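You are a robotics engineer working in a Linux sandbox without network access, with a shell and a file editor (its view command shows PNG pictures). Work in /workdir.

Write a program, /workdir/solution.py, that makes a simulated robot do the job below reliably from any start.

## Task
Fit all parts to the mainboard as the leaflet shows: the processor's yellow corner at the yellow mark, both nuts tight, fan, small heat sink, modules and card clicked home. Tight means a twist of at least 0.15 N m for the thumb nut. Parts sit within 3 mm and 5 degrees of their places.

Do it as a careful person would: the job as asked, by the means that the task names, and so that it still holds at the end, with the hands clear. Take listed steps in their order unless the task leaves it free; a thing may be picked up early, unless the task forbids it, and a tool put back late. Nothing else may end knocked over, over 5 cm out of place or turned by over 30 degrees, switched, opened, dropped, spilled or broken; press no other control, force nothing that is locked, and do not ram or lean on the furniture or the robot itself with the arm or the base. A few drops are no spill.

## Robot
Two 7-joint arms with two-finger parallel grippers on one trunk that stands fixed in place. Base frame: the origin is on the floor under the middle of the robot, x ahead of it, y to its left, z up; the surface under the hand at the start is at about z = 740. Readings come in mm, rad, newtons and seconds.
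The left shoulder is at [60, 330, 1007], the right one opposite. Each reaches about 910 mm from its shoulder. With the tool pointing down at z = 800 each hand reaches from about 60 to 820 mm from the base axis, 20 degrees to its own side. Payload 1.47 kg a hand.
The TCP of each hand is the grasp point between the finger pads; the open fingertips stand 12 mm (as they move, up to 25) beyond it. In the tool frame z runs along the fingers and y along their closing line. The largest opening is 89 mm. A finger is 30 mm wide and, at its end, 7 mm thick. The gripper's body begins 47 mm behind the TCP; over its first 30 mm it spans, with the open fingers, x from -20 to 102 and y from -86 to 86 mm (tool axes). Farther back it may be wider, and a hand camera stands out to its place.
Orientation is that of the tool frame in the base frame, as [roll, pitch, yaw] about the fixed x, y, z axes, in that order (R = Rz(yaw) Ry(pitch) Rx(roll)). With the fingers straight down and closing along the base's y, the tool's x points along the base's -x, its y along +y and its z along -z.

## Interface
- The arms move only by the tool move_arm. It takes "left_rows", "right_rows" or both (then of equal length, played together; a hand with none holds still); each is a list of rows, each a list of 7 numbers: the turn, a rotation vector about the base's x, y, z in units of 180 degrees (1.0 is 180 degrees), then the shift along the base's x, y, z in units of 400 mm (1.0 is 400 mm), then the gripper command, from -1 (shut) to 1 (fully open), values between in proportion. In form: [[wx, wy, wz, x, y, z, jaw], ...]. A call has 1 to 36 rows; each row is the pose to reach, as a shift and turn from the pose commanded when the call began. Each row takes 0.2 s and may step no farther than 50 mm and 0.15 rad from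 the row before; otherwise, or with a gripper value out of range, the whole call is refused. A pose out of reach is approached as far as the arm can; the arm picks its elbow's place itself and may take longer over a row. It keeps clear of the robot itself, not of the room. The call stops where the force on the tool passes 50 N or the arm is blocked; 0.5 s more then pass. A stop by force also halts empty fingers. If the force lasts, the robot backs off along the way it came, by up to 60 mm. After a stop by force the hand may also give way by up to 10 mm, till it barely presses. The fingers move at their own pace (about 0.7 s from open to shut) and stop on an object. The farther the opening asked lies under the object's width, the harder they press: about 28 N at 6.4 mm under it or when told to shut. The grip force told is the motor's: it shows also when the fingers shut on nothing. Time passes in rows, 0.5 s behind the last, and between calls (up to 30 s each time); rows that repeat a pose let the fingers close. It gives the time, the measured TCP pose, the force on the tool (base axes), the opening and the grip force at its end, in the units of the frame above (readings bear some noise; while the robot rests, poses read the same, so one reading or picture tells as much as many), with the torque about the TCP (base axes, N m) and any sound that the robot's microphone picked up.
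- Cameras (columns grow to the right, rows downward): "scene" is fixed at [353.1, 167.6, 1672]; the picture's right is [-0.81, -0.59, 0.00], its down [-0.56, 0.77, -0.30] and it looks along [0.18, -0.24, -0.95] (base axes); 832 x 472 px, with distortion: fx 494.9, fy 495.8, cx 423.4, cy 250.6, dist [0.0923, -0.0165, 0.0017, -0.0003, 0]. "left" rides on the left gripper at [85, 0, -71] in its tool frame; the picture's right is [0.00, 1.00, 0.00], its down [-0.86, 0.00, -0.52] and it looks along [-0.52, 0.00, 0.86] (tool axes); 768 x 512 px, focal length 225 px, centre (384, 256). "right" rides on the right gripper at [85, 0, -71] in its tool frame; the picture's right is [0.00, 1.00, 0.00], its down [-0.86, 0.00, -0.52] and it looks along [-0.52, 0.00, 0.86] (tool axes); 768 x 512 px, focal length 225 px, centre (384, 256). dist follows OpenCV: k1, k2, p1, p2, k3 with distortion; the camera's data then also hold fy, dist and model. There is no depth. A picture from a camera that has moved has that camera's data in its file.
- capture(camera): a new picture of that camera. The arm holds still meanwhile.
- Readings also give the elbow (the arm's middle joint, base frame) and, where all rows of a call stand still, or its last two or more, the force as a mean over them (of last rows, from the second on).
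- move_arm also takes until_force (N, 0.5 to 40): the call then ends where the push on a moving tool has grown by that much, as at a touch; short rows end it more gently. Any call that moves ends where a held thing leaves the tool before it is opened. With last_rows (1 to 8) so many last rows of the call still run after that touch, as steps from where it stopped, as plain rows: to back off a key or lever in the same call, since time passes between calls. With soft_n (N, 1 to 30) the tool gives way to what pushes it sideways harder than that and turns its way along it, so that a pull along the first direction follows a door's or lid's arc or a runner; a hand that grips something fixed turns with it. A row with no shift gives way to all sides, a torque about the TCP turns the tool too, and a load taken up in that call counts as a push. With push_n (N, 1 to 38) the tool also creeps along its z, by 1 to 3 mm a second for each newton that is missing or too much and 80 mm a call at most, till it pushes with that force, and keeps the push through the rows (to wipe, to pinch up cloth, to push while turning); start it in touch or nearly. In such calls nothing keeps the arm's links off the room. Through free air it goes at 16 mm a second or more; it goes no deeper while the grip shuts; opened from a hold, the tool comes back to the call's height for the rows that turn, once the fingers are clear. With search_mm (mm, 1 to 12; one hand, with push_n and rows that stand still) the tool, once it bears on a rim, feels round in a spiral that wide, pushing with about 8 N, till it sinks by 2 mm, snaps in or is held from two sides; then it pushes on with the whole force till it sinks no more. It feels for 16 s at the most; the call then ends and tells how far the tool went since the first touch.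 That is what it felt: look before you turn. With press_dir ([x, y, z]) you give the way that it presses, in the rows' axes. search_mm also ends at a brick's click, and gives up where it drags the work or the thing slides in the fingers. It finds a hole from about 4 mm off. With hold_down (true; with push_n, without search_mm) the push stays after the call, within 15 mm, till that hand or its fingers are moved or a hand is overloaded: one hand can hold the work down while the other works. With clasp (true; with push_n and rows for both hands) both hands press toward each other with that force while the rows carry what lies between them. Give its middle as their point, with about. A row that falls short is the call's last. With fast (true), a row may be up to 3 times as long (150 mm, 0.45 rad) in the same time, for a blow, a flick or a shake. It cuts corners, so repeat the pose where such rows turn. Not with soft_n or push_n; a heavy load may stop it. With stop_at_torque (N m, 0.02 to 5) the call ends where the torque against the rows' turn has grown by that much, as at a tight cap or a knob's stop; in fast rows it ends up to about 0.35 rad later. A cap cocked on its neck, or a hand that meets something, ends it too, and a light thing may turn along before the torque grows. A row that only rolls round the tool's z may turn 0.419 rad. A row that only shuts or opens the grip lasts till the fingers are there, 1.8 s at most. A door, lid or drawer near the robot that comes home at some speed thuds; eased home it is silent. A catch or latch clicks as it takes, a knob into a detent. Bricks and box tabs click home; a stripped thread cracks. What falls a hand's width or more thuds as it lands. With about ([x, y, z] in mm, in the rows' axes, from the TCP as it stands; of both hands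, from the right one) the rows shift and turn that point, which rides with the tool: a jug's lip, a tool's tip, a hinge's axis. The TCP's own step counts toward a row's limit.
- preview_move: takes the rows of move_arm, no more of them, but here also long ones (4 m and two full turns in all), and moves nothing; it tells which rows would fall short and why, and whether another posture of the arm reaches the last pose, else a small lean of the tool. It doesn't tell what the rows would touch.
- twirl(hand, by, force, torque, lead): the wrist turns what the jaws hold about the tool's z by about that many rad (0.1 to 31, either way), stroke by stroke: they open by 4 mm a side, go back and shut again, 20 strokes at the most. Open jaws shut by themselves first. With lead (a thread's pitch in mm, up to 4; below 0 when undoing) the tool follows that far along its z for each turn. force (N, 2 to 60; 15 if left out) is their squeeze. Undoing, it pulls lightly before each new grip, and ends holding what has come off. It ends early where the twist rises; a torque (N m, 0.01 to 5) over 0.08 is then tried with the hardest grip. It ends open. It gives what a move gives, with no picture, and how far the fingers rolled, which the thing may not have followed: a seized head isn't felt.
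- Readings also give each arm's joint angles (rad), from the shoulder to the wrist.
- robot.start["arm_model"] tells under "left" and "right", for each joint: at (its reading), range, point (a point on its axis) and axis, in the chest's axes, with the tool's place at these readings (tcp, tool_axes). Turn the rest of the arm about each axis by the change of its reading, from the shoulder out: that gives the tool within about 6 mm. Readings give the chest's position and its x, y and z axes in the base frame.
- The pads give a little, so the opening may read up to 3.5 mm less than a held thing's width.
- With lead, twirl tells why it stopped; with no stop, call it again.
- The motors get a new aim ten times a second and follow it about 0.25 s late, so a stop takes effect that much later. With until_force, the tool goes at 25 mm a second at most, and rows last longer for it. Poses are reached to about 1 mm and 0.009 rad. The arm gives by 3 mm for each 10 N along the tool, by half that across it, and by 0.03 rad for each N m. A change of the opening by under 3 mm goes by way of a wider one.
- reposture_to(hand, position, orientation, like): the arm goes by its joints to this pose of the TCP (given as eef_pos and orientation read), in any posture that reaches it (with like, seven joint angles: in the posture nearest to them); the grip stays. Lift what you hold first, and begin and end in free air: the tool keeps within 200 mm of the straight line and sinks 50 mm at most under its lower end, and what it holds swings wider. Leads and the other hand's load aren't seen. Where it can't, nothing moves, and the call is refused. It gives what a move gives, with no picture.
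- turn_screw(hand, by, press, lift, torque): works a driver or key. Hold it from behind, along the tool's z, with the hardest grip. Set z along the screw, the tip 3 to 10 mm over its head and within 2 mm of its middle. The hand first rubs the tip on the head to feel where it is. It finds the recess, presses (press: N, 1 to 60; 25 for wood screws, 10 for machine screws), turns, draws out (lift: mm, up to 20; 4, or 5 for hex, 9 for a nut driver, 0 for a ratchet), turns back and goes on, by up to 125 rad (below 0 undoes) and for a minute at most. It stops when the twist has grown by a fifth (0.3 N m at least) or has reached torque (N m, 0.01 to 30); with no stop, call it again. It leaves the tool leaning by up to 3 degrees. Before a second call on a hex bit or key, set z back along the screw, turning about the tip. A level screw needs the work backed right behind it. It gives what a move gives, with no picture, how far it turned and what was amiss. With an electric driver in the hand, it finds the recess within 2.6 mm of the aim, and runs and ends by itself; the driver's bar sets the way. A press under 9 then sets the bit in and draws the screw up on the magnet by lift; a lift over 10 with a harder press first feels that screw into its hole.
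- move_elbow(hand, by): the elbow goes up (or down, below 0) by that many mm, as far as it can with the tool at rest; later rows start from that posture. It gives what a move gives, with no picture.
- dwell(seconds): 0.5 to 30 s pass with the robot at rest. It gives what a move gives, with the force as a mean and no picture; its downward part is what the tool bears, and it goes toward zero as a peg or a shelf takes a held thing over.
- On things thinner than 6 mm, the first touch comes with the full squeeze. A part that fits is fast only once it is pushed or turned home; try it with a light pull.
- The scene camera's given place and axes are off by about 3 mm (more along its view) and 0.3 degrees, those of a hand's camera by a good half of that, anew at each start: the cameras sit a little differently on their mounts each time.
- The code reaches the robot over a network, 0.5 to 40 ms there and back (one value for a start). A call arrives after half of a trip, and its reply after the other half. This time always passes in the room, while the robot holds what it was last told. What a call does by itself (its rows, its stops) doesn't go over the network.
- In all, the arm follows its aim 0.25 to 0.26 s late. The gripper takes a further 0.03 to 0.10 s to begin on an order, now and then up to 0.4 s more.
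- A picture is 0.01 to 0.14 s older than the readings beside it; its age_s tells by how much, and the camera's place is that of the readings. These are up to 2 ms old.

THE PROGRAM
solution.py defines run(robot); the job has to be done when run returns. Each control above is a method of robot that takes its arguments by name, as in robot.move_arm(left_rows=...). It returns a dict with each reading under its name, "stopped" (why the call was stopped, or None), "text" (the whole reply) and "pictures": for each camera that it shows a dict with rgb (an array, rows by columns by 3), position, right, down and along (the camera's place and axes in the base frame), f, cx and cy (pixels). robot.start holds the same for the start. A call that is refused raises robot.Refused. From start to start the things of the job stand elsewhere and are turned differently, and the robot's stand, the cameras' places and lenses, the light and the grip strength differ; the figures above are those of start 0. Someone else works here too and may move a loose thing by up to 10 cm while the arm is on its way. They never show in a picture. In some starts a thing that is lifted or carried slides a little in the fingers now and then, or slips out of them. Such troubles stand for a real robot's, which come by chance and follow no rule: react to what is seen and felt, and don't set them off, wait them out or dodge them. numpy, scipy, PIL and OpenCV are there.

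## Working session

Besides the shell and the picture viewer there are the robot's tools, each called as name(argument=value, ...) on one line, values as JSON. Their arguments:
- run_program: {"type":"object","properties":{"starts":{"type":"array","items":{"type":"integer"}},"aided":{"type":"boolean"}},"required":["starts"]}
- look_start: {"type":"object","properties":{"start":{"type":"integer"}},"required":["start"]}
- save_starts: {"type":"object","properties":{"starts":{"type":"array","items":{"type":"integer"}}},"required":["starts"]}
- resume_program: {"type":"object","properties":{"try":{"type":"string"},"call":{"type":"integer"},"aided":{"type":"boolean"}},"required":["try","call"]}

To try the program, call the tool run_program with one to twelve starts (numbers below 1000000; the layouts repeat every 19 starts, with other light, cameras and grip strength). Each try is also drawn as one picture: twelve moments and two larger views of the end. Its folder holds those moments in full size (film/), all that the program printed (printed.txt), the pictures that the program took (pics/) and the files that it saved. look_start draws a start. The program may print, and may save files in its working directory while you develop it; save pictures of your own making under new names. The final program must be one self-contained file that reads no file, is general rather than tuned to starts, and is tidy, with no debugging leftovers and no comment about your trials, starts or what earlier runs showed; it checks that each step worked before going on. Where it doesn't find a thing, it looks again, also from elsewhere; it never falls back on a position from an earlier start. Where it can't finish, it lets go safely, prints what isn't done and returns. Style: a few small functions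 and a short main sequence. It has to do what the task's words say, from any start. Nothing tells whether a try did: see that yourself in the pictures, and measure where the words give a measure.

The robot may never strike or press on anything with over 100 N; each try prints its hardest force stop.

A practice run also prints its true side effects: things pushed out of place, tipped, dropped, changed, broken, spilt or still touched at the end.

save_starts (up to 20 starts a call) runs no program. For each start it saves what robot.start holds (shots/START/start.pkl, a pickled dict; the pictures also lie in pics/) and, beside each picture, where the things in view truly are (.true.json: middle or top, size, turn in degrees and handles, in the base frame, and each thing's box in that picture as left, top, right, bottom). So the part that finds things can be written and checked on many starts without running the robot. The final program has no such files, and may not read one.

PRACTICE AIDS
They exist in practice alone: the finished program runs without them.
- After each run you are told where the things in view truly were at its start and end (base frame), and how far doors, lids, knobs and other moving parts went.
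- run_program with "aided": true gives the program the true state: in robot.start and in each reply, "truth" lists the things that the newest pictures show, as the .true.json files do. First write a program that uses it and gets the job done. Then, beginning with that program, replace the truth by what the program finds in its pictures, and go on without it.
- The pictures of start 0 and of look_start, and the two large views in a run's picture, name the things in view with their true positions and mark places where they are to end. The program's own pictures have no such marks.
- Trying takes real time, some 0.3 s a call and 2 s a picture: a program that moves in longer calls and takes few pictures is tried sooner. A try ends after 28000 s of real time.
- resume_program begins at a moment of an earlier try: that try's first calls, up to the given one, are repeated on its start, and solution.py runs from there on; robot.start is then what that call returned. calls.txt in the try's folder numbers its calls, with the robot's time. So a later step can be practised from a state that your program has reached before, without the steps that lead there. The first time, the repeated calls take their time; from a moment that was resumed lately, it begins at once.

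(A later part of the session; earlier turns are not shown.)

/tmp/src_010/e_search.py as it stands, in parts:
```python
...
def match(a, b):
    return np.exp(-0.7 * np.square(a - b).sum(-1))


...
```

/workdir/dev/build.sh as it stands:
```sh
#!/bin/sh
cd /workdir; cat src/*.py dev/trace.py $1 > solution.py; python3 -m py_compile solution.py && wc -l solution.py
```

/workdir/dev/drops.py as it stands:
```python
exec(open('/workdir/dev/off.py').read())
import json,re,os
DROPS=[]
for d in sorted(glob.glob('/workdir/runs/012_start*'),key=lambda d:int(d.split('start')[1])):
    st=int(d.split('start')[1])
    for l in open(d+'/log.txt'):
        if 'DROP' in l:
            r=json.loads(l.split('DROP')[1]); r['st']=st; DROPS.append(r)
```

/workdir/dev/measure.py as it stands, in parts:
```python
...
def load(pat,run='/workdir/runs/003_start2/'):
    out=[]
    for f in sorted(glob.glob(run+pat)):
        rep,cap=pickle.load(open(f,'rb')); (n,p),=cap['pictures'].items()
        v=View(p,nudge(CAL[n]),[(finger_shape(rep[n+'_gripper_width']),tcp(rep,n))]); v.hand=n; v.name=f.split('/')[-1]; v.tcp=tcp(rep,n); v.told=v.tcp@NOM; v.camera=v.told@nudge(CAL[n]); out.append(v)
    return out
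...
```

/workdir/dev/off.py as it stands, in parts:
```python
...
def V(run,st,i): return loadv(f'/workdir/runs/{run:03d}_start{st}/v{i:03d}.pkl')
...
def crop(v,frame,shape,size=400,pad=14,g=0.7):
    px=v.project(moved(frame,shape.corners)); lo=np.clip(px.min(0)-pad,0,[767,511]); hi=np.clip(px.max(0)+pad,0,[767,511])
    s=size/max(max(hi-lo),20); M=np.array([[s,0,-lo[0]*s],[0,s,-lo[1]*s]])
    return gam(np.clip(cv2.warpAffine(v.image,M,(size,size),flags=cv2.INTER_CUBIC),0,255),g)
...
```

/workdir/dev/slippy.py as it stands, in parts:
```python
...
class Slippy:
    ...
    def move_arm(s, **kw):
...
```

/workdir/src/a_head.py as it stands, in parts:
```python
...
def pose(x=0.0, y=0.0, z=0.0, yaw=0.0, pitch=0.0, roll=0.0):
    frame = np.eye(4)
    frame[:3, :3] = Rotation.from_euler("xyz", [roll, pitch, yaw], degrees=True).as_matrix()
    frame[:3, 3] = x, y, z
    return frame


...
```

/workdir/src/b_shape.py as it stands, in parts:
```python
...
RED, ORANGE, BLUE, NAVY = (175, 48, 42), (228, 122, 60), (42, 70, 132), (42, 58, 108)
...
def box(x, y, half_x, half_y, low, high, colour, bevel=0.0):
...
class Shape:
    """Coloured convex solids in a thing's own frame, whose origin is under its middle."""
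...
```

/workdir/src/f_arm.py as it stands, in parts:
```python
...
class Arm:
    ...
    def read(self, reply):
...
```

```bash
cd /workdir; grep -A24 '===== clock cell' runs/013_start107/log.txt | cut -c1-220 | head -40; grep -A14 '===== screw second' runs/013_start102/log.txt | cut -c1-200 | head -40
```

```text
  ===== clock cell
  plan clock cell 12.3 [r 5.8 w3 tip [ 0.  2. -0.] tilt 0 st 404 tw -81] [r 6.6 w3 tip [ 0.  2. -0.] tilt 0 st 605 tw -56]
  #453 729s r pick n7  at [ 508.5 -162.4  832.4] e [-0.1  0.2  2.9] [ 0.3  0.1 -0.2] f [ 0.1 -0.3  0. ] w 14.1 q7 -0.98 tw -82 st 411  
  #455 look v039
  judge parts holder [ 505.2 -189.6  740. ] yaw -77.7 tilt [0. 0.] moved [-0.2 -0.8 -0.   0.  -0.   0.5] edges 0.85 like 0.92
      truth-est [-0.2  0.6  2. ] yaw -78.0 tilt 0
  judge clock cell [ 507.7 -162.5  758. ] yaw -90.6 tilt [89.5 10.1] moved [ 0.  -0.  -0.2 -0.1 -0.1 -0. ] edges 1.00 like 0.57
      truth-est [0.3 0.5 0. ] yaw -78.0 tilt 2
  #456 732s r take n2  at [ 508.1 -164.4  809.9] e [ 0.3 -1.9  0.4] [ 0.1 -0.  -0.3] f [ 0.2 -0.5  0. ] w 14.1 q7 -0.95 tw -82 st 406  
  #457 734s r take n8 {'until_force': 5} at [ 507.2 -162.   784.4] e [-0.6  0.5 -0.1] [ 0.1  0.1 -0.3] f [-0.6 -0.5  0.8] w 14.1 q7 -0.90 tw -82 st 403  
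  #458 735s r take n1  at [ 507.2 -162.   784.4] e [-0.3  0.3 -0. ] [ 0.1  0.1 -0.2] f [ 0.  -0.   0.1] w 3.2 q7 -0.90 tw -82 st 403  
  #459 736s r pick n5  at [ 508.  -161.4  804.1] e [ 0.6  0.8 -0.3] [ 0.  -0.1 -0.1] f [-0.5 -1.4 -0.2] w 3.2 q7 -0.94 tw -82 st 406  
  #461 740s r line_up n11  at [612.2  29.2 870.8] e [ -9.5 -25.3   1.7] [-0.3 -0.  -1.1] f [ 0.  -0.2 -0.4] w 3.2 q7 -0.54 tw -59 st 592  
        joints [ 3.06 -1.24 -1.73  1.17 -1.21  1.55 -0.54] text 
  #463 look v040
  judge clock cell [612.4  28.6 844.3] yaw 85.9 tilt [   6.2 -124.7] moved [-0. -0.  0. -0.  0.  0.] edges 0.00 like 0.22
  judge clock cell [612.3  28.6 844.1] yaw 85.9 tilt [   6.2 -124.7] moved [ 0.   3.8  0.   0.  -0.  -0. ] edges 0.00 like 0.22
     held truth-est [-0.4  0.4 -0.3] yaw -88.0 tilt 2
  judge mainboard [564.2 -14.7 740. ] yaw -89.4 tilt [0. 0.] moved [ 0.1 -0.1 -0.   0.  -0.   0.1] edges 0.73 like 0.56
      truth-est [-0.2 -0.3 -0.5] yaw -89.0 tilt 0
  #465 744s r line_up n5  at [612.3  31.3 872.1] e [ -9.1 -23.2  56. ] [-0.3 -0.  -1. ] f [-0.2 -0.1  0.3] w 3.2 q7 -0.51 tw -58 st 593  
        joints [ 3.06 -1.36 -1.55  1.15 -1.39  1.67 -0.51] text 
  #467 look v041
  judge clock cell [612.4  30.7 846.1] yaw 85.9 tilt [   6.2 -124.7] moved [ 0.   0.4  0.  -0.   0.  -0. ] edges 0.00 like 0.19
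  judge clock cell [612.3  30.7 846. ] yaw 85.9 tilt [   6.2 -124.7] moved [ 0.   4.3  0.   0.  -0.  -0. ] edges 0.00 like 0.19
  ===== screw second thumb nut
  #187 335s r park n14  at [ 399.8 -319.8  962.2] e [-0.2  0.2  2.2] [0.2 0.  0.2] f [ 0.2 -0.2  0.2] w 32.9 q7 -1.33 tw -90 st 334  
  #188 343s l screw n35  at [606.   13.  866.3] e [ 0.3 -0.3 -0.2] [-0.2  0.  -0. ] f [ 0.1 -0.  -0.3] w 32.8 q7 2.82 tw 160 st 565  
  #190 look v024
  judge mainboard [587.1 -37.  740. ] yaw -90.7 tilt [-0.  0.] moved [ 0.4 -0.3 -0.  -0.  -0.  -0.3] edges 0.80 like 0.60
      truth-est [-0.1 -0.  -0.5] yaw -91.0 tilt 0
  #191 348s l screw n13 {'until_force': 6} at [606.1  12.7 820. ] e [ 0.4 -0.1 -1.5] [-0.1  0.  -0.1] f [ 0.4 -0.2  0. ] w 32.8 q7 2.84 tw 160 st 559  
  #192 349s l screw n1  at [606.   12.7 821. ] e [ 0.2 -0.1  0.1] [-0.2  0.  -0. ] f [-0.  -0.  -0.2] w 21.1 q7 2.84 tw 160 st 559  
  #193 352s l roll n13 {'stop_at_torque': 0.15} at [606.2  13.1 820.2] e [ 0.3  0.4 -0.7] [-0.  -0.1  0.2] f [-2.   1.7  0.4] w 21.1 q7 -2.00 tw -140 st 558  
  #194 354s l screw n1  at [606.3  12.  820.1] e [ 0.3 -0.9 -0.5] [-0.  -0.   0.1] f [-0.4  0.3  0.1] w 32.9 q7 -2.00 tw -140 st 559  
  #195 357s l roll n13  at [606.3  11.2 821.6] e [ 0.2 -1.3  1.2] [ 0.5  0.1 -0.5] f [-0.3  1.1 -1. ] w 32.9 q7 2.84 tw 160 st 561  
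  #196 358s l screw n2 {'until_force': 6} at [606.5  12.7 821.6] e [ 0.8 -0.1  0.1] [ 0.2  0.1 -0.1] f [-0.9 -0.6 -0.1] w 32.9 q7 2.83 tw 160 st 560  
  #197 358s l screw n1  at [606.4  12.6 821.7] e [ 0.4 -0.2  0.2] [0.1 0.1 0. ] f [-0.2  0.   0.2] w 21.4 q7 2.83 tw 160 st 560  
  #198 362s l roll n13 {'stop_at_torque': 0.15} at [606.6  13.  821.1] e [ 0.4  0.3 -0.5] [-0.3 -0.   0.1] f [-1.3  1.1  0.1] w 21.4 q7 -2.01 tw -140 st 561  
  #199 362s l screw n1  at [606.7  13.1 821.1] e [ 0.4  0.3 -0.3] [-0.1 -0.   0. ] f [ 0.1 -0.1 -0.2] w 32.6 q7 -2.01 tw -140 st 560  
--
  ===== screw second thumb nut
  #297 481s l screw n2  at [605.9  12.9 866.6] e [0.2 0.1 0.1] [-0.  -0.1  0.2] f [ 0.7 -0.2 -0.1] w 32.2 q7 2.82 tw 160 st 565  
  #299 look v025
  judge mainboard [586.8 -37.6 740. ] yaw -90.7 tilt [-0. -0.] moved [ 0.7 -0.3 -0.  -0.  -0.   0. ] edges 0.80 like 0.61
      truth-est [ 0.2  0.6 -0.5] yaw -91.0 tilt 0
  #300 486s l screw n13 {'until_force': 6} at [605.4  13.3 820.9] e [ 0.   1.1 -0.6] [-0.  -0.1  0.1] f [ 0.2 -0.1  0.3] w 32.2 q7 2.82 tw 160 st 558  
  #301 487s l screw n1  at [605.3  13.1 821.6] e [-0.1  0.5  0.4] [-0.   0.   0.1] f [-0.2  0.1 -0.1] w 21.3 q7 2.82 tw 160 st 558  
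  #302 488s l roll n13 {'stop_at_torque': 0.15} at [605.9  12.7 821.7] e [ 0.5 -0.1  0.3] [-0.2 -0.1 67.5] f [ 0.2  0.2 -0.2] w 21.3 q7 2.71 tw 152 st 559  stopped in row 2 (left hand): the torque gre
  #303 489s l screw n1  at [605.8  12.6 821.6] e [-0.1 -0.1 -0.1] [ 0.   0.  -0.3] f [ 0.2 -0.2 -0.1] w 31.9 q7 2.71 tw 153 st 558  
  #304 489s l roll n1  at [605.8  13.  822.3] e [-0.1  0.3  0.6] [-0.   0.  -0.4] f [ 0.5 -0.2 -0.1] w 31.9 q7 2.83 tw 160 st 558  
  #305 490s l screw n2 {'until_force': 6} at [605.9  11.7 821.5] e [ 0.5 -0.5  0. ] [-0.2  0.  -0.2] f [ 0.4  0.1 -0.6] w 31.9 q7 2.83 tw 160 st 559  
  #306 491s l screw n1  at [605.6  12.8 821.3] e [ 0.   0.8 -0.2] [-0.1  0.  -0.3] f [0.5 0.8 0. ] w 21.4 q7 2.83 tw 160 st 558  
  #307 492s l roll n1 {'stop_at_torque': 0.3} at [605.7  12.4 821.3] e [ 0.1  0.1 -0.1] [ 0.  -0.4 -0.1] f [ 3.2  1.1 -0.8] w 20.7 q7 2.63 tw 148 st 557  
        torque [-0.03 -0.05  0.09]
  #308 492s l roll n1 {'stop_at_torque': 0.3} at [605.3  13.2 821.3] e [-0.3  0.9 -0.1] [-0.1  0.1 -0.4] f [ 2.4  1.4 -0.3] w 21.6 q7 2.45 tw 137 st 557  
```

```bash
cd /workdir; awk '/#262 /,/#296 /' runs/013_start102/log.txt | grep 'roll\|torque' | cut -c1-200 | head -40; echo; awk '/#307 /,/#367 /' runs/013_start102/log.txt | grep 'torque' | cut -c1-170 | head -50
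```

```text
  #262 447s l roll n1 {'stop_at_torque': 0.3} at [604.5  12.3 821.8] e [-0.6 -0.1 -0. ] [ 0.3 -0.1 -0.1] f [-2.6  1.4  0.8] w 20.8 q7 1.10 tw 52 st 559  
        torque [0.07 0.07 0.14]
  #263 448s l roll n1 {'stop_at_torque': 0.3} at [605.5  13.1 821.8] e [ 0.6  0.7 -0. ] [-0.   0.1  0.1] f [-0.7  1.8  0.1] w 21.6 q7 0.90 tw 40 st 558  
        torque [0.01 0.02 0.18]
  #264 449s l roll n1 {'stop_at_torque': 0.3} at [605.   13.1 821.8] e [-0.1  0.4 -0. ] [-0.1  0.1  0.3] f [ 0.9  1.6 -0.3] w 21.0 q7 0.72 tw 28 st 557  
        torque [ 0.11 -0.04  0.03]
  #265 449s l roll n1 {'stop_at_torque': 0.3} at [605.   13.2 821.8] e [-0.1  0.4 -0. ] [ 0.2  0.  -0.1] f [-0.6  2.4 -0.2] w 21.0 q7 0.53 tw 16 st 558  
        torque [ 0.06 -0.01  0.19]
  #267 452s l roll n7  at [605.4  12.2 821.9] e [ 0.4 -0.4  0.2] [-0.  -0.  -0.1] f [ 0.7  0.2 -0.7] w 32.1 q7 2.82 tw 160 st 558  
  #270 455s l roll n13 {'stop_at_torque': 0.15} at [605.3  12.8 822. ] e [-0.7  0.4  0.3] [-0.1 -0.1 82.3] f [0.7 1.5 0.3] w 21.1 q7 2.48 tw 138 st 558  stopped in row 2 (left hand): the torque grew b
  #272 457s l roll n1  at [605.3  13.2 822.5] e [0.  0.4 0.5] [ 0.   0.2 -0.2] f [0.  0.6 0.4] w 31.9 q7 2.83 tw 160 st 558  
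  #275 459s l roll n1 {'stop_at_torque': 0.3} at [605.5  12.6 821.7] e [-0.  -0.   0.1] [-0.  -0.1 -0.3] f [-0.6  0.4 -0.2] w 21.2 q7 2.64 tw 148 st 557  
        torque [0.02 0.02 0.03]
  #276 460s l roll n1 {'stop_at_torque': 0.3} at [605.4  12.5 821.7] e [-0.1 -0.1  0.1] [-0.  -0.1 -0.2] f [ 0.5 -0.5 -1.2] w 21.2 q7 2.44 tw 136 st 557  
        torque [ 0.02 -0.03  0.18]
  #277 461s l roll n1 {'stop_at_torque': 0.3} at [605.3  12.3 821.7] e [-0.2 -0.3  0. ] [ 0.  -0.1 -0. ] f [-0.9  0.4  1.4] w 21.8 q7 2.25 tw 124 st 558  
        torque [0.   0.02 0.11]
  #278 462s l roll n1 {'stop_at_torque': 0.3} at [605.2  12.3 821.5] e [-0.2 -0.2 -0.2] [ 0.1 -0.1  0. ] f [-0.7 -0.3 -0.7] w 21.3 q7 2.05 tw 112 st 558  
        torque [-0.04  0.01  0.03]
  #279 462s l roll n1 {'stop_at_torque': 0.3} at [605.3  12.8 821.5] e [-0.   0.4 -0.1] [ 0.3 -0.  -0.2] f [-2.1  0.1  0.5] w 21.6 q7 1.88 tw 100 st 559  
        torque [0.   0.05 0.16]
  #280 463s l roll n1 {'stop_at_torque': 0.3} at [605.7  13.4 821.1] e [ 0.4  0.8 -0.5] [0.2 0.2 0.1] f [-1.5  2.3  0.4] w 21.6 q7 1.68 tw 88 st 559  
        torque [0.07 0.   0.09]
  #281 464s l roll n1 {'stop_at_torque': 0.3} at [604.9  12.3 821.1] e [-0.6 -0.6 -0.3] [ 0.   0.3 -0. ] f [-2.1  2.2  1.3] w 21.2 q7 1.49 tw 76 st 558  
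        torque [0.04 0.09 0.19]
  #282 465s l roll n1 {'stop_at_torque': 0.3} at [605.8  13.2 821.5] e [0.6 0.5 0.2] [-0.2 -0.1  0.1] f [ 1.4  0.4 -0.2] w 21.3 q7 1.29 tw 64 st 558  
        torque [0.05 0.01 0.01]
  #283 466s l roll n1 {'stop_at_torque': 0.3} at [604.2  12.3 821.2] e [-1.3 -0.6 -0.2] [0.1 0.  0. ] f [-2.8  3.5  3. ] w 21.3 q7 1.10 tw 52 st 558  
        torque [0.11 0.08 0.06]
  #284 467s l roll n1 {'stop_at_torque': 0.3} at [604.2  12.7 821. ] e [-0.8  0.1 -0.3] [-0.  -0.   0.1] f [-1.9  3.8  1.3] w 21.3 q7 0.91 tw 40 st 557  
        torque [0.05 0.02 0.18]
  #285 468s l roll n1 {'stop_at_torque': 0.3} at [604.1  13.  820.9] e [-0.6  0.3 -0.3] [ 0.1 -0.2  0.1] f [-2.4  2.8  1.2] w 21.4 q7 0.72 tw 28 st 558  
        torque [0.   0.04 0.07]
  #286 468s l roll n1 {'stop_at_torque': 0.3} at [605.2  13.  821. ] e [ 0.8  0.2 -0.1] [-0.1  0.2 -0. ] f [-1.2  2.9  0.7] w 20.9 q7 0.53 tw 16 st 558  
        torque [0.03 0.07 0.16]
  #288 471s l roll n7  at [605.2  12.4 820.8] e [ 0.6 -0.2  0.1] [-0.3 -0.   0.1] f [ 0.6  0.3 -0.9] w 32.8 q7 2.83 tw 160 st 558  
  #291 475s l roll n13 {'stop_at_torque': 0.15} at [605.7  11.7 821.9] e [-0.2 -0.9  0.2] [ 0.   0.  88.3] f [-0.1  0.8 -0.6] w 21.2 q7 2.38 tw 132 st 559  stopped in row 3 (left hand): the torque gre
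  #293 477s l roll n2  at [605.6  10.5 821.4] e [-0.2 -1.2 -0.6] [ 0.1  0.  -0.2] f [ 0.3 -0.5 -0.3] w 32.2 q7 2.83 tw 160 st 560  

  #307 492s l roll n1 {'stop_at_torque': 0.3} at [605.7  12.4 821.3] e [ 0.1  0.1 -0.1] [ 0.  -0.4 -0.1] f [ 3.2  1.1 -0.8] w 20.7 q7 2.63 tw 148 st 557  
        torque [-0.03 -0.05  0.09]
  #308 492s l roll n1 {'stop_at_torque': 0.3} at [605.3  13.2 821.3] e [-0.3  0.9 -0.1] [-0.1  0.1 -0.4] f [ 2.4  1.4 -0.3] w 21.6 q7 2.45 tw 137 st 557  
        torque [ 0.05 -0.04  0.14]
  #309 493s l roll n1 {'stop_at_torque': 0.3} at [605.5  11.7 821.2] e [-0.  -1.  -0.1] [0.1 0.2 0.1] f [2.1 0.7 0.7] w 21.6 q7 2.25 tw 124 st 559  
        torque [0.04 0.   0.02]
  #310 494s l roll n1 {'stop_at_torque': 0.3} at [605.3  11.6 821.3] e [-0.2 -0.7  0. ] [0.  0.1 0.1] f [ 0.  -0.6  0.4] w 21.4 q7 2.06 tw 112 st 559  
        torque [-0.02 -0.03  0.16]
  #311 495s l roll n1 {'stop_at_torque': 0.3} at [605.4  12.7 821.6] e [-0.   0.7  0.3] [ 0.3 -0.1  0.1] f [ 0.7 -1.   0.1] w 21.4 q7 1.86 tw 100 st 559  
        torque [-0.01 -0.03  0.05]
  #312 495s l roll n1 {'stop_at_torque': 0.3} at [605.3  12.5 821.5] e [-0.1  0.2  0.1] [ 0.2  0.  -0.2] f [0.2 0.2 0.2] w 21.3 q7 1.67 tw 88 st 559  
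        torque [ 0.05 -0.06  0.02]
  #313 496s l roll n1 {'stop_at_torque': 0.3} at [605.5  12.9 821.5] e [0.1 0.5 0.1] [-0.   0.1 -0.2] f [ 0.3  0.  -0.2] w 21.3 q7 1.48 tw 77 st 559  
        torque [-0.03 -0.02  0.17]
  #314 497s l roll n1 {'stop_at_torque': 0.3} at [605.7  13.  821.5] e [0.3 0.4 0. ] [-0.   0.2  0.1] f [0.9 0.6 0.9] w 21.5 q7 1.28 tw 64 st 558  
        torque [ 0.01 -0.02  0.06]
  #315 497s l roll n1 {'stop_at_torque': 0.3} at [604.7  12.4 821.3] e [-0.8 -0.4 -0.2] [ 0.2 -0.2 -0.1] f [-1.4  0.3  0.5] w 20.8 q7 1.09 tw 53 st 559  
        torque [-0.02  0.03  0.18]
  #316 498s l roll n1 {'stop_at_torque': 0.3} at [604.8  12.6 821.4] e [-0.4 -0.  -0. ] [ 0.1 -0.  -0. ] f [ 0.4 -0.3 -0.5] w 21.9 q7 0.90 tw 41 st 559  
        torque [-0.04 -0.02  0.13]
  #317 499s l roll n1 {'stop_at_torque': 0.3} at [605.   12.8 821.3] e [-0.   0.2 -0.1] [-0.3 -0.1 -0. ] f [-0.9  1.8 -0.7] w 21.2 q7 0.71 tw 28 st 559  
        torque [-0.02  0.    0.01]
  #318 500s l roll n1 {'stop_at_torque': 0.3} at [605.2  12.9 821.3] e [ 0.2  0.2 -0.1] [ 0.1  0.1 -0.2] f [ 0.   0.1 -0.8] w 21.2 q7 0.53 tw 17 st 559  
        torque [ 0.02 -0.05  0.18]
  #323 505s l roll n13 {'stop_at_torque': 0.15} at [605.6  12.5 821.4] e [-0.   0.3 -0.1] [-0.3 -0.2 82.1] f [0.5 0.1 0.4] w 21.3 q7 2.46 tw 138 st 558  stopped in row 2 
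  #328 510s l roll n1 {'stop_at_torque': 0.3} at [605.4  12.6 822. ] e [-0.1  0.3  0.2] [-0.1  0.   0. ] f [-0.1  3.   1. ] w 21.0 q7 2.61 tw 148 st 558  
        torque [ 0.07 -0.01  0.08]
  #329 510s l roll n1 {'stop_at_torque': 0.3} at [605.4  12.2 822. ] e [-0.  -0.2  0.1] [-0.2  0.1 -0.5] f [0.8 1.1 0. ] w 21.0 q7 2.43 tw 137 st 558  
        torque [-0.01  0.03  0.18]
  #330 511s l roll n1 {'stop_at_torque': 0.3} at [605.3  12.1 822. ] e [-0.1 -0.2  0.1] [-0.2  0.1 -0.1] f [-1.   1.1  0.4] w 21.6 q7 2.23 tw 124 st 558  
        torque [ 0.01 -0.07  0.13]
  #331 512s l roll n1 {'stop_at_torque': 0.3} at [605.4  11.9 821.7] e [ 0.  -0.3 -0.2] [ 0.2 -0.1  0.2] f [ 0.  -1.2  1.5] w 20.9 q7 2.03 tw 112 st 559  
        torque [0.02 0.08 0.1 ]
  #332 513s l roll n1 {'stop_at_torque': 0.3} at [605.4  13.1 821.8] e [ 0.  1. -0.] [ 0.1 -0.1 -0.2] f [ 0.3 -1.   1.4] w 21.6 q7 1.84 tw 100 st 558  
        torque [ 0.   -0.02  0.18]
  #333 514s l roll n1 {'stop_at_torque': 0.3} at [604.5  11.7 821.7] e [-0.9 -0.8 -0.1] [0.2 0.  0.3] f [-0.9 -1.7  0.8] w 21.2 q7 1.66 tw 88 st 559  
        torque [0.04 0.02 0.02]
  #334 516s l roll n1 {'stop_at_torque': 0.3} at [605.9  13.3 821.6] e [ 0.9  1.1 -0.2] [ 0.   0.1 -0.2] f [-2.2  0.7 -0.4] w 21.2 q7 1.47 tw 76 st 559  
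        torque [-0.04 -0.04  0.13]
  #335 516s l roll n1 {'stop_at_torque': 0.3} at [605.1  12.5 821.6] e [-0.3 -0.1 -0.1] [ 0.1  0.1 -0. ] f [-2.6  2.   0.1] w 21.6 q7 1.28 tw 64 st 559  
        torque [0.02 0.01 0.1 ]
  #336 517s l roll n1 {'stop_at_torque': 0.3} at [605.1  12.7 821.5] e [-0.2  0.1 -0.2] [ 0.  -0.3 -0.1] f [-2.5  2.4  1. ] w 21.0 q7 1.08 tw 52 st 559  
        torque [0.11 0.05 0.03]
  #337 518s l roll n1 {'stop_at_torque': 0.3} at [604.8  12.7 821.5] e [-0.4  0.1 -0.1] [-0.2  0.1 -0.1] f [-2.   3.4  0.7] w 21.0 q7 0.89 tw 40 st 558  
        torque [0.11 0.03 0.17]
  #338 519s l roll n1 {'stop_at_torque': 0.3} at [605.4  12.8 821.5] e [ 0.4  0.1 -0.1] [ 0.1 -0.1 -0.1] f [-1.8  3.5  1. ] w 21.6 q7 0.69 tw 28 st 559  
        torque [-0.01  0.    0.05]
  #339 519s l roll n1 {'stop_at_torque': 0.3} at [605.9  13.  821.7] e [0.7 0.3 0.2] [-0.2  0.1  0.3] f [-0.2  0.4  0.2] w 20.8 q7 0.49 tw 16 st 559  
        torque [0.06 0.04 0.15]
  #344 525s l roll n13 {'stop_at_torque': 0.15} at [605.9  12.  822. ] e [ 0.6 -0.2  0.5] [-0.2 -0.2 65.1] f [ 2.9  0.  -1.6] w 21.3 q7 2.73 tw 155 st 559  stopped in row
```

```bash
cd /workdir; python3 - <<'EOF'
import pickle,numpy as np
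s=pickle.load(open('shots/0/start.pkl','rb'))
for a in ('left','right'):
    m=s['arm_model'][a]; print(a, m['range'], m['at'])
EOF
grep -h joints runs/013_start*/log.txt | cut -c1-100 | awk '!/text .+/' | sort | uniq -c | head -40
```

```text
left [[-3.05433, 3.05433], [-2.02458, 2.05949], [-3.05433, 3.05433], [-0.05236, 3.15905], [-3.05433, 3.05433], [-1.65806, 3.10669], [-3.05433, 3.05433]] [1.73643, -0.39741, -1.29067, 2.03296, -0.40387, 1.24861, -2.53876]
right [[-3.05433, 3.05433], [-2.02458, 2.05949], [-3.05433, 3.05433], [-0.05236, 3.15905], [-3.05433, 3.05433], [-1.65806, 3.10669], [-3.05433, 3.05433]] [1.40621, -0.55554, -0.82013, 2.10801, -0.40003, 1.44409, -2.42077]
      1         joints [ 0.03  0.56  0.62  1.68 -0.38  1.02  1.81] text 
      1         joints [ 0.04  1.25  0.48  0.8   0.48  1.02 -1.67] text 
      1         joints [ 0.09  1.34  0.48  0.69  0.48  1.01 -1.66] text 
      1         joints [ 0.13  1.02  0.78  1.2  -0.7   1.18 -0.72] text 
      1         joints [ 0.17  1.13  0.62  0.89 -0.58  1.26 -0.93] text 
      1         joints [ 0.33 -0.44 -0.27  2.48 -0.13  1.09  1.67] text 
      1         joints [ 0.39  0.81  0.02  1.33 -0.02  1.   -1.04] text 
      1         joints [ 0.43  0.88  0.21  1.25 -0.2   1.02 -0.91] text 
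      1         joints [ 0.44  0.93  0.19  1.08 -0.17  1.15 -0.96] text 
      1         joints [ 0.44  0.96  0.19  1.1  -0.17  1.08 -0.95] text 
      1         joints [ 0.47 -0.48 -0.39  2.47 -0.19  1.12  0.79] text 
      1         joints [ 0.48  0.51  0.03  1.87 -0.02  0.75 -0.94] text 
      1         joints [ 0.48  0.52  0.03  1.87 -0.02  0.76 -0.94] text 
      1         joints [ 0.5   0.58  0.12  1.53 -0.08  1.03  0.04] text 
      1         joints [ 0.52  0.46  0.02  1.96 -0.02  0.71 -0.91] text 
      1         joints [ 0.52  0.47  0.02  1.95 -0.02  0.72 -0.91] text 
      1         joints [ 0.61  0.72  0.12  1.43 -0.09  0.99 -0.97] text 
      1         joints [ 0.61  0.76  0.11  1.46 -0.1   0.92 -0.96] text 
      1         joints [ 0.62  0.7   0.11  1.56 -0.09  0.88 -0.95] text 
      1         joints [ 0.73  0.79 -0.27  1.2   0.2   1.18  1.47] text 
      1         joints [ 0.78  0.7  -0.44  1.62  0.36  0.9  -1.23] text 
      1         joints [ 0.8   0.99 -0.48  1.03  0.33  1.03  0.46] text 
      1         joints [ 0.84  0.62 -0.55  1.56  0.36  1.06 -1.23] text 
      1         joints [ 0.98  1.06 -0.99  1.32  0.9   1.22  1.65] text 
      1         joints [ 0.99  1.02 -1.01  1.31  0.86  1.27  1.66] text 
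      1         joints [ 1.    0.52 -0.76  1.49  0.36  1.29 -1.45] text 
      1         joints [ 1.    0.65 -0.61  1.53  0.41  1.09 -1.27] text 
      1         joints [ 1.01 -0.65 -0.84  2.44 -0.5   1.22 -0.11] text 
      1         joints [ 1.24  0.78 -1.34  1.52  0.76  1.45  1.38] text 
      1         joints [ 1.32 -0.95 -1.01  2.42 -0.77  1.42  2.26] text 
      1         joints [ 3.06 -1.24 -1.73  1.17 -1.21  1.55 -0.54] text 
      1         joints [ 3.06 -1.32 -1.64  1.14 -1.32  1.6  -0.5 ] text 
      2         joints [ 3.06 -1.33 -1.62  1.1  -1.29  1.54 -0.52] text 
      2         joints [ 3.06 -1.33 -1.62  1.12 -1.28  1.55 -0.53] text 
      2         joints [ 3.06 -1.33 -1.63  1.1  -1.28  1.53 -0.52] text 
      1         joints [ 3.06 -1.34 -1.59  1.13 -1.35  1.63 -0.5 ] text 
      1         joints [ 3.06 -1.34 -1.61  1.09 -1.31  1.53 -0.51] text 
      2         joints [ 3.06 -1.35 -1.56  1.13 -1.38  1.65 -0.48] text 
      2         joints [ 3.06 -1.35 -1.57  1.11 -1.33  1.58 -0.52] text 
      2         joints [ 3.06 -1.36 -1.55  1.15 -1.39  1.66 -0.5 ] text 
```

```bash
cd /workdir; grep -l twirl -r runs/*/calls.txt runs/*/printed.txt runs/*/log.txt 2>/dev/null | head; grep -h -i twirl runs/*/printed.txt runs/*/log.txt 2>/dev/null | cut -c1-400 | head -20; for s in 101 102 104 105 106 107 108 109 112; do echo -n "$s: "; grep ' torque \[' runs/013_start$s/log.txt | sed 's/.*\[//; s/\]//' | awk '{printf "%s ", $3}' | cut -c1-150; echo; done
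```

```text
runs/004_start2/calls.txt
runs/004_start2/printed.txt
170.7 r twirl at [577.9 -77.  823.5] err [-0.27 -0.56  1.58] [  1.22  -0.22 147.67] f [ 0.8 -0.1  0. ] tq [0.02, 0.0, -0.01] w 32.4 g 0.0 q7 2.875 ['fingers rolled: 12.008', 'strokes: 5']
216.2 r twirl at [577.2 -77.8 820.8] err [-0.97 -1.36 -1.12] [  1.33   0.58 115.93] f [-0.4  0.  -0.1] tq [-0.02, 0.01, 0.01] w 32.4 g 0.1 q7 2.41 ['fingers rolled: 12.008', 'strokes: 5']
261.4 r twirl at [577.7 -77.6 819.6] err [-0.47 -1.16 -2.32] [ 1.02  0.99 83.38] f [ 0.4 -0.2  0.3] tq [0.0, 0.0, 0.02] w 32.4 g 0.1 q7 1.915 ['fingers rolled: 12.008', 'strokes: 5']
101: 0.14 0.03 0.17 0.07 0.14 0.06 0.04 0.14 0.1 0.1 0.11 0.02 0.12 0.06 0.19 0.08 0.06 0.1 0.08 0.15 0.14 -0.01 0.15 0.09 0.21 0.15 0.14 0.17 0.09 0.21 0.

102: 0.11 0.18 0.17 0.04 0.02 0.14 0.09 0.02 0.18 0.07 0.11 0.11 0.09 0.2 0.05 0.16 0.11 0.02 0.25 0.07 0.14 0.18 0.03 0.19 0.03 0.18 0.11 0.03 0.16 0.09 0

104: 0.19 0.07 0.19 0.23 0.28 0.15 0.13 0.23 0.12 0.14 0.23 0.16 0.17 0.17 0.16 0.23 0.09 0.18 0.2 0.23 0.08 0.2 0.14 0.06 0.23 

105: 0.16 0.19 0.13 0.25 0.16 0.15 0.17 0.13 0.19 0.12 0.21 0.22 0.11 0.08 0.15 0.18 0.17 0.19 0.14 0.23 0.2 0.18 0.22 0.15 0.19 0. 0.22 0.16 0.07 0.23 -0.

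106: 0.23 0.22 0.2 0.13 0.12 0.13 0.17 0.16 0.21 0.19 0.22 0.18 0.15 -0.1 -0.08 -0.05 0.18 0.13 0.18 0.21 0.3 0.09 -0.04 0.01 0.12 0.27 0.26 0.17 0.16 0.04

107: 0.13 0.13 0.21 0.24 0.2 0.14 0.13 0.14 0.13 0.09 0.13 0.2 0.2 0.2 0.05 0.18 0.07 0.13 0.16 0.06 0.17 0.12 0.14 0.18 0.09 0.29 0.1 0.15 0.15 0.08 0.2 0

108: 0.09 0.2 0.19 0.24 0.33 0.17 0.15 0.13 0.12 0.2 0.22 0.05 0.16 0.22 -0.08 0.05 0.23 0.2 

109: 0.16 0.21 0.24 0.17 0.3 0.14 0.19 0.15 0.15 0.13 0.23 0.16 0.12 0.1 0.17 0.22 0.2 0.16 0.27 0.18 0.05 0.28 0.16 0.16 0.22 

112: 0.1 0.11 0.2 0.19 0.23 0.17 0.03 0.23 0.04 0.11 0.13 0.18 0.18 0.14 0.21 0.27 0.18 0.21 0.16 0.08 0.18 0.1 0.15 0.21 0.01 0.22 0.14 0.2 
```

```bash
cd /workdir; sed -n 459,463p runs/013_start107/calls.txt | cut -c1-200; cat > /tmp/x14.py <<'EOF'

def run(robot):
    print(list(robot.start.keys()))
    rep = robot.dwell(seconds=0.5)
    def show(tag, rep): print(tag, rep['time'], rep['right_eef_pos'], rep['right_orientation'], rep['right_joint angles'], rep['right_elbow'], rep['right_gripper_width'], rep['stopped'], [l for l in rep['text'].split('\n') if not re.match(r'(left|right|chest)[_ ]|time', l)])
    show('start', rep)
    jaw = -1
    rep = robot.move_arm(right_rows=[[0,0,0,-0.03*k,-0.03*k,0.07*k,jaw] for k in (1,2,3,3)]); show('up', rep)
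    r = robot.preview_move(right_rows=[[0,0,0,0.2,0.2,0,jaw],[0,0,0,0.2,0.2,-0.3,jaw]]); print({k:v for k,v in r.items() if k!='pictures'})
    rep = robot.reposture_to(hand='right', position=rep['right_eef_pos'], orientation=rep['right_orientation'], like=[0.4,0.5,0,1.7,0,1.0,rep['right_joint angles'][6]]); show('rep', rep)
    rep = robot.move_arm(right_rows=[[0,0,0,0.03*k,0.04*k,-0.07*k,jaw] for k in (1,2,3,3)]); show('down', rep)
EOF
dev/build.sh /tmp/x14.py
```

```text
459 736.2 s move_arm
460 738.9 s move_arm
461 740.0 s dwell
462 741.0 s dwell
463 741.0 s capture
1291 solution.py
```

resume_program(try="013_start107", call=461, aided=true)

```text
start 107: the program ran to its end; ended at 739 s after 5 calls; force stops 1, the hardest at 61 N; side effects: none; picture: runs/014_start107/film.png
truly, at the start (base frame, mm): mainboard middle [566.0, -16.0, 762.0], turned -90.0 degrees; processor middle [457.0, -175.0, 761.0], turned -78.0 degrees; large heat sink middle [676.0, -199.0, 755.0], turned -92.0 degrees; clock cell middle [508.0, -162.0, 758.0], turned -78.0 degrees; thumb nut middle [460.0, -230.0, 764.0], turned -78.0 degrees; thumb nut middle [505.0, -220.0, 764.0], turned -78.0 degrees; processor fan middle [732.0, 124.0, 747.0], turned 153.0 degrees; small heat sink middle [736.0, 17.0, 749.0], turned -45.0 degrees; flash module middle [558.0, -179.0, 767.0], turned -78.0 degrees; video card middle [521.0, 105.0, 777.0], turned -3.0 degrees; memory module middle [525.0, 178.0, 764.0], turned -3.0 degrees; memory module middle [523.0, 143.0, 764.0], turned -3.0 degrees; card holder middle [523.0, 144.0, 749.0], turned -93.0 degrees; parts holder middle [505.0, -190.0, 751.0], turned -78.0 degrees; large red button middle [508.0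, 410.0, 755.0], turned -90.0 degrees; blue lead middle [468.0, -373.0, 742.0]
truly, at the end (base frame, mm): mainboard middle [566.0, -17.0, 762.0], turned -90.0 degrees; processor middle [584.0, -17.0, 763.0], turned -90.0 degrees; large heat sink middle [584.0, -16.0, 782.0], turned -91.0 degrees; clock cell middle [508.0, -162.0, 758.0], turned -78.0 degrees; thumb nut middle [553.0, 48.0, 766.0], turned -9.0 degrees; thumb nut middle [584.0, -67.0, 794.0], turned -87.0 degrees; processor fan middle [732.0, 124.0, 747.0], turned 153.0 degrees; small heat sink middle [736.0, 17.0, 749.0], turned -45.0 degrees; flash module middle [558.0, -178.0, 767.0], turned -78.0 degrees; video card middle [521.0, 105.0, 777.0], turned -3.0 degrees; memory module middle [525.0, 178.0, 764.0], turned -3.0 degrees; memory module middle [523.0, 143.0, 764.0], turned -3.0 degrees; card holder middle [523.0, 144.0, 749.0], turned -93.0 degrees; parts holder middle [506.0, -189.0, 751.0], turned -78.0 degrees; leaflet middle [891.0, -104.0, 873.0], turned -91.0 degrees; large white button middle [628.0, 410.0, 755.0], turned -90.0 degrees
 [740.0, 785.0]}, {'name': 'processor', 'centre': [584.0, -17.0, 763.0], 'size': [40.0, 40.0, 7.0], 'yaw': -90.0, 'tilt': 0, 'foot_top_z': [760.0, 767.0]}, {'name': 'large heat sink', 'centre': [584.0, -16.0, 782.0], 'size': [116.0, 52.0, 31.0], 'yaw': -91.0, 'tilt': 0, 'foot_top_z': [767.0, 798.0]}, {'name': 'clock cell', 'centre': [508.0, -162.0, 758.0], 'size': [20.0, 3.0, 20.0], 'yaw': -78.0, 'tilt': 0, 'foot_top_z': [748.0, 768.0]}, {'name': 'thumb nut', 'centre': [553.0, 48.0, 766.0], 'size': [22.0, 22.0, 33.0], 'yaw': -9.0, 'tilt': 76, 'foot_top_z': [749.0, 783.0]}, {'name': 'thumb nut', 'centre': [584.0, -67.0, 794.0], 'size': [22.0, 22.0,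 33.0], 'yaw': -87.0, 'tilt': 0, 'foot_top_z': [777.0, 810.0]}, {'name': 'processor fan', 'centre': [732.0, 124.0, 747.0], 'size': [50.0, 50.0, 15.0], 'yaw': 153.0, 'tilt': 0, 'foot_top_z': [740.0, 755.0]}, {'name': 'small heat sink', 'centre': [736.0, 17.0, 749.0], 'size': [26.0, 26.0, 18.0], 'yaw': -45.0, 'tilt': 0, 'foot_top_z': [740.0, 758.0]}, {'name': 'flash module', 'centre': [558.0, -178.0, 767.0], 'size': [28.0, 7.0, 38.0], 'yaw': -78.0, 'tilt': 0, 'foot_top_z': [748.0, 786.0]}, {'name': 'video card', 'centre': [521.0, 105.0, 777.0], 'size': [92.0, 6.0, 58.0], 'yaw': -3.0, 'tilt': 2, 'foot_top_z': [748.0, 806.0]}, {'name': 'memory module', 'centre': [525.0, 178.0, 764.0], 'size': [133.0, 6.0, 32.0], 'yaw': -3.0, 'tilt': 2, 'foot_top_z': [748.0, 780.0]}, {'name': 'memory module', 'centre': [523.0, 143.0, 764.0], 'size': [133.0, 6.0, 32.0], 'yaw': -3.0, 'tilt': 2, 'foot_top_z': [748.0, 780.0]}, {'name': 'card holder', 'centre': [523.0, 144.0, 749.0], 'size': [100.0, 156.0, 19.0], 'yaw': -93.0, 'tilt': 0, 'foot_top_z': [740.0, 759.0]}, {'name': 'parts holder', 'centre': [506.0, -189.0, 751.0], 'size': [100.0, 156.0, 22.0], 'yaw': -78.0, 'tilt': 0, 'foot_top_z': [740.0, 762.0]}, {'name': 'leaflet', 'centre': [891.0, -104.0, 873.0], 'size': [420.0, 193.0, 265.0], 'yaw': -91.0, 'tilt': 0, 'foot_top_z': [740.0, 1005.0]}, {'name': 'blue plug', 'centre': [591.0, -334.0, 746.0], 'size': [12.0, 12.0, 47.0], 'yaw': -90.0, 'tilt': 90, 'foot_top_z': [740.0, 752.0]}]}
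rep 738.2 [583.0, 17.5, 967.8] [3.138, 0.003, -2.732] [1.112, 0.705, -0.831, 1.248, 0.511, 1.395, 3.051] [191.5, -151.8, 1210.1] 0.0 None ['stops so far: 1, the hardest at 61 N']
down 739.3 [613.7, 55.2, 897.5] [3.14, 0.002, -2.732] [1.026, 0.956, -0.822, 1.035, 0.658, 1.384, 3.061] [226.8, -128.8, 1146.8] 0.0 None ['stops so far: 1, the hardest at 61 N']
```

```bash
cd /workdir; cat > /tmp/d1.py <<'EOF'
exec(open('/workdir/dev/drops.py').read())
name=sys.argv[1]; half=float(sys.argv[2]); size=int(sys.argv[3]); ims=[]
for k,r in enumerate(DROPS):
    if name in r['name'] and r['truth']:
        t=r['truth']; print(k,r['st'],t['centre'],t['yaw'],t['tilt'],t['foot_top_z'])
        for i in range(r['last']-2,r['last']+1):
            v=V(12,r['st'],i); ims.append(crop(v,pose(*t['centre']),Shape([box(0,0,half,half,-1,1,RED)]),size,2,0.8))
ims=ims[:int(sys.argv[4])] if len(sys.argv)>4 else ims
n=6; ims+=[np.zeros_like(ims[0])]*(-len(ims)%n)
Image.fromarray(np.vstack([np.hstack(ims[i:i+n]) for i in range(0,len(ims),n)])).save('/tmp/m.png')
EOF
python3 /tmp/d1.py small 20 250
```

```text
2 1 [678.0, 15.0, 749.0] 134.0 0 [740.0, 758.0]
18 3 [763.0, 15.0, 749.0] 107.0 0 [740.0, 758.0]
29 5 [582.0, 113.0, 753.0] -65.0 90 [740.0, 766.0]
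38 6 [741.0, 28.0, 749.0] 80.0 0 [740.0, 758.0]
52 9 [813.0, 96.0, 749.0] 79.0 180 [740.0, 758.0]
67 10 [693.0, 153.0, 753.0] -166.0 159 [740.0, 766.0]
74 12 [726.0, 2.0, 753.0] -43.0 90 [740.0, 766.0]
```

View /tmp/m.png

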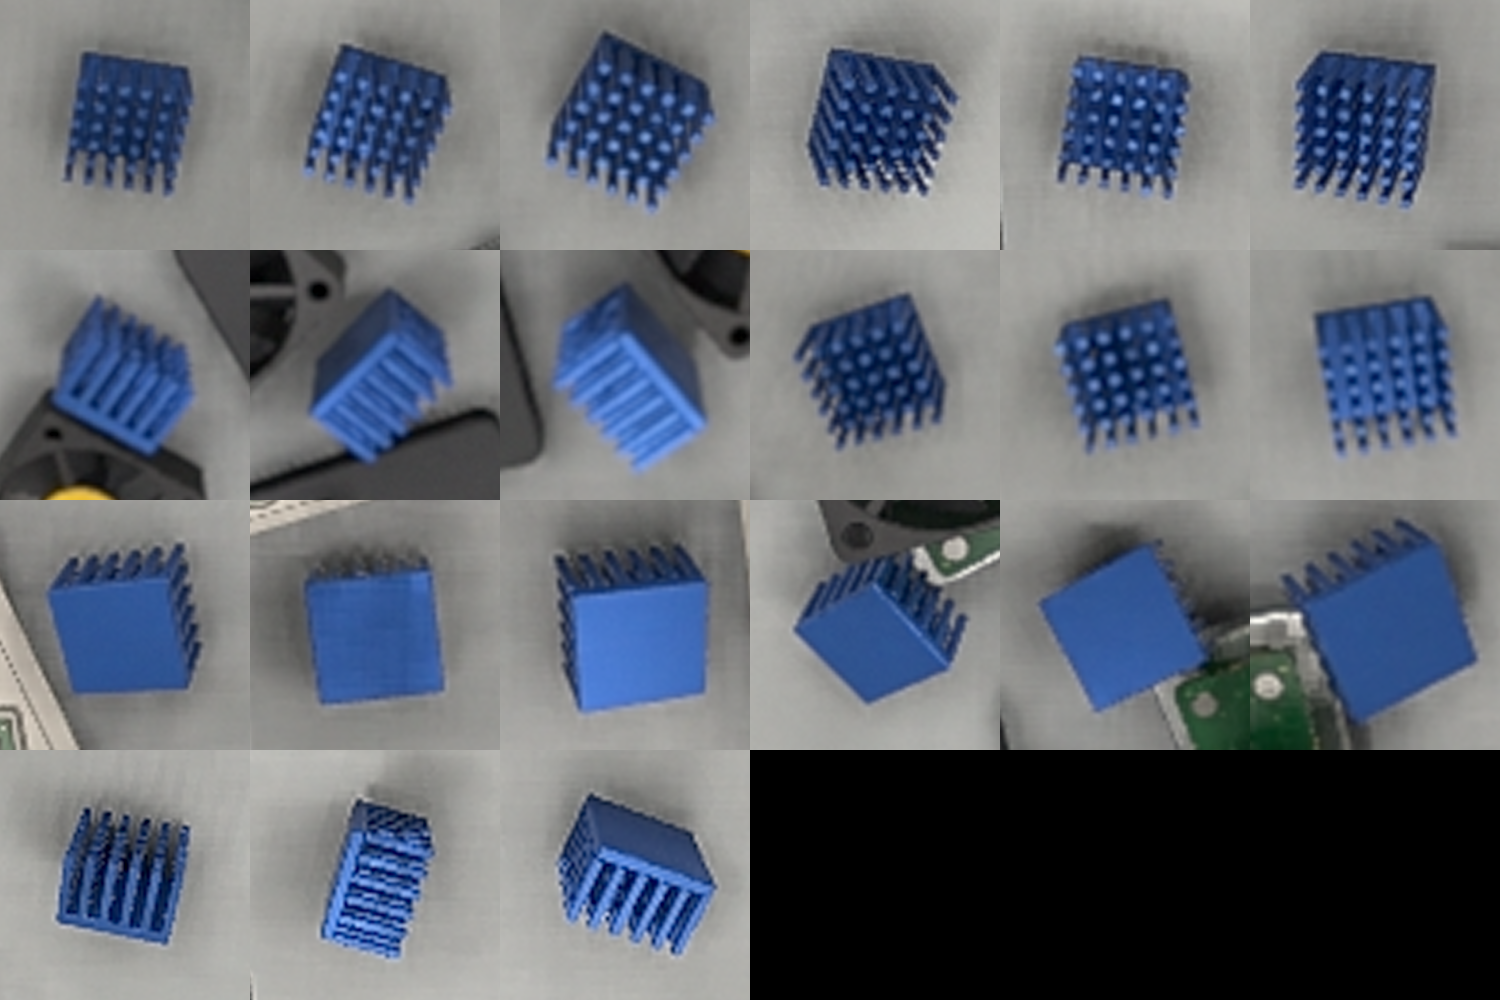

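```bash
cd /workdir; python3 /tmp/d1.py cell 18 200; cp /tmp/m.png /tmp/m2.png; python3 /tmp/d1.py nut 24 200 36
```

```text
0 1 [579.0, -21.0, 762.0] -1.0 90 [760.0, 763.0]
21 5 [536.0, -181.0, 758.0] -89.0 45 [744.0, 772.0]
39 6 [574.0, 115.0, 742.0] 132.0 90 [740.0, 743.0]
47 7 [511.0, -186.0, 758.0] -102.0 27 [745.0, 771.0]
50 9 [657.0, 12.0, 770.0] -92.0 74 [758.0, 782.0]
62 10 [595.0, 2.0, 765.0] -88.0 19 [753.0, 778.0]
72 12 [544.0, -117.0, 742.0] -123.0 90 [740.0, 743.0]
7 1 [549.0, -162.0, 750.0] 111.0 90 [737.0, 764.0]
10 1 [474.0, -161.0, 758.0] -144.0 90 [743.0, 774.0]
13 3 [509.0, -197.0, 758.0] -88.0 170 [739.0, 777.0]
19 3 [454.0, -280.0, 764.0] -113.0 0 [748.0, 781.0]
23 5 [482.0, -239.0, 772.0] -72.0 22 [751.0, 793.0]
24 5 [523.0, -237.0, 764.0] -87.0 0 [748.0, 781.0]
33 6 [623.0, -193.0, 749.0] -96.0 77 [733.0, 766.0]
36 6 [442.0, -248.0, 758.0] -156.0 90 [743.0, 774.0]
45 7 [494.0, -151.0, 756.0] -96.0 0 [740.0, 773.0]
48 7 [513.0, -227.0, 758.0] 16.0 90 [743.0, 774.0]
51 9 [659.0, -128.0, 750.0] 82.0 90 [737.0, 764.0]
56 9 [576.0, -137.0, 750.0] -109.0 90 [737.0, 764.0]
60 10 [571.0, -208.0, 749.0] 15.0 77 [733.0, 766.0]
63 10 [555.0, -181.0, 756.0] 131.0 180 [740.0, 773.0]
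76 12 [503.0, -209.0, 758.0] 112.0 90 [743.0, 774.0]
```

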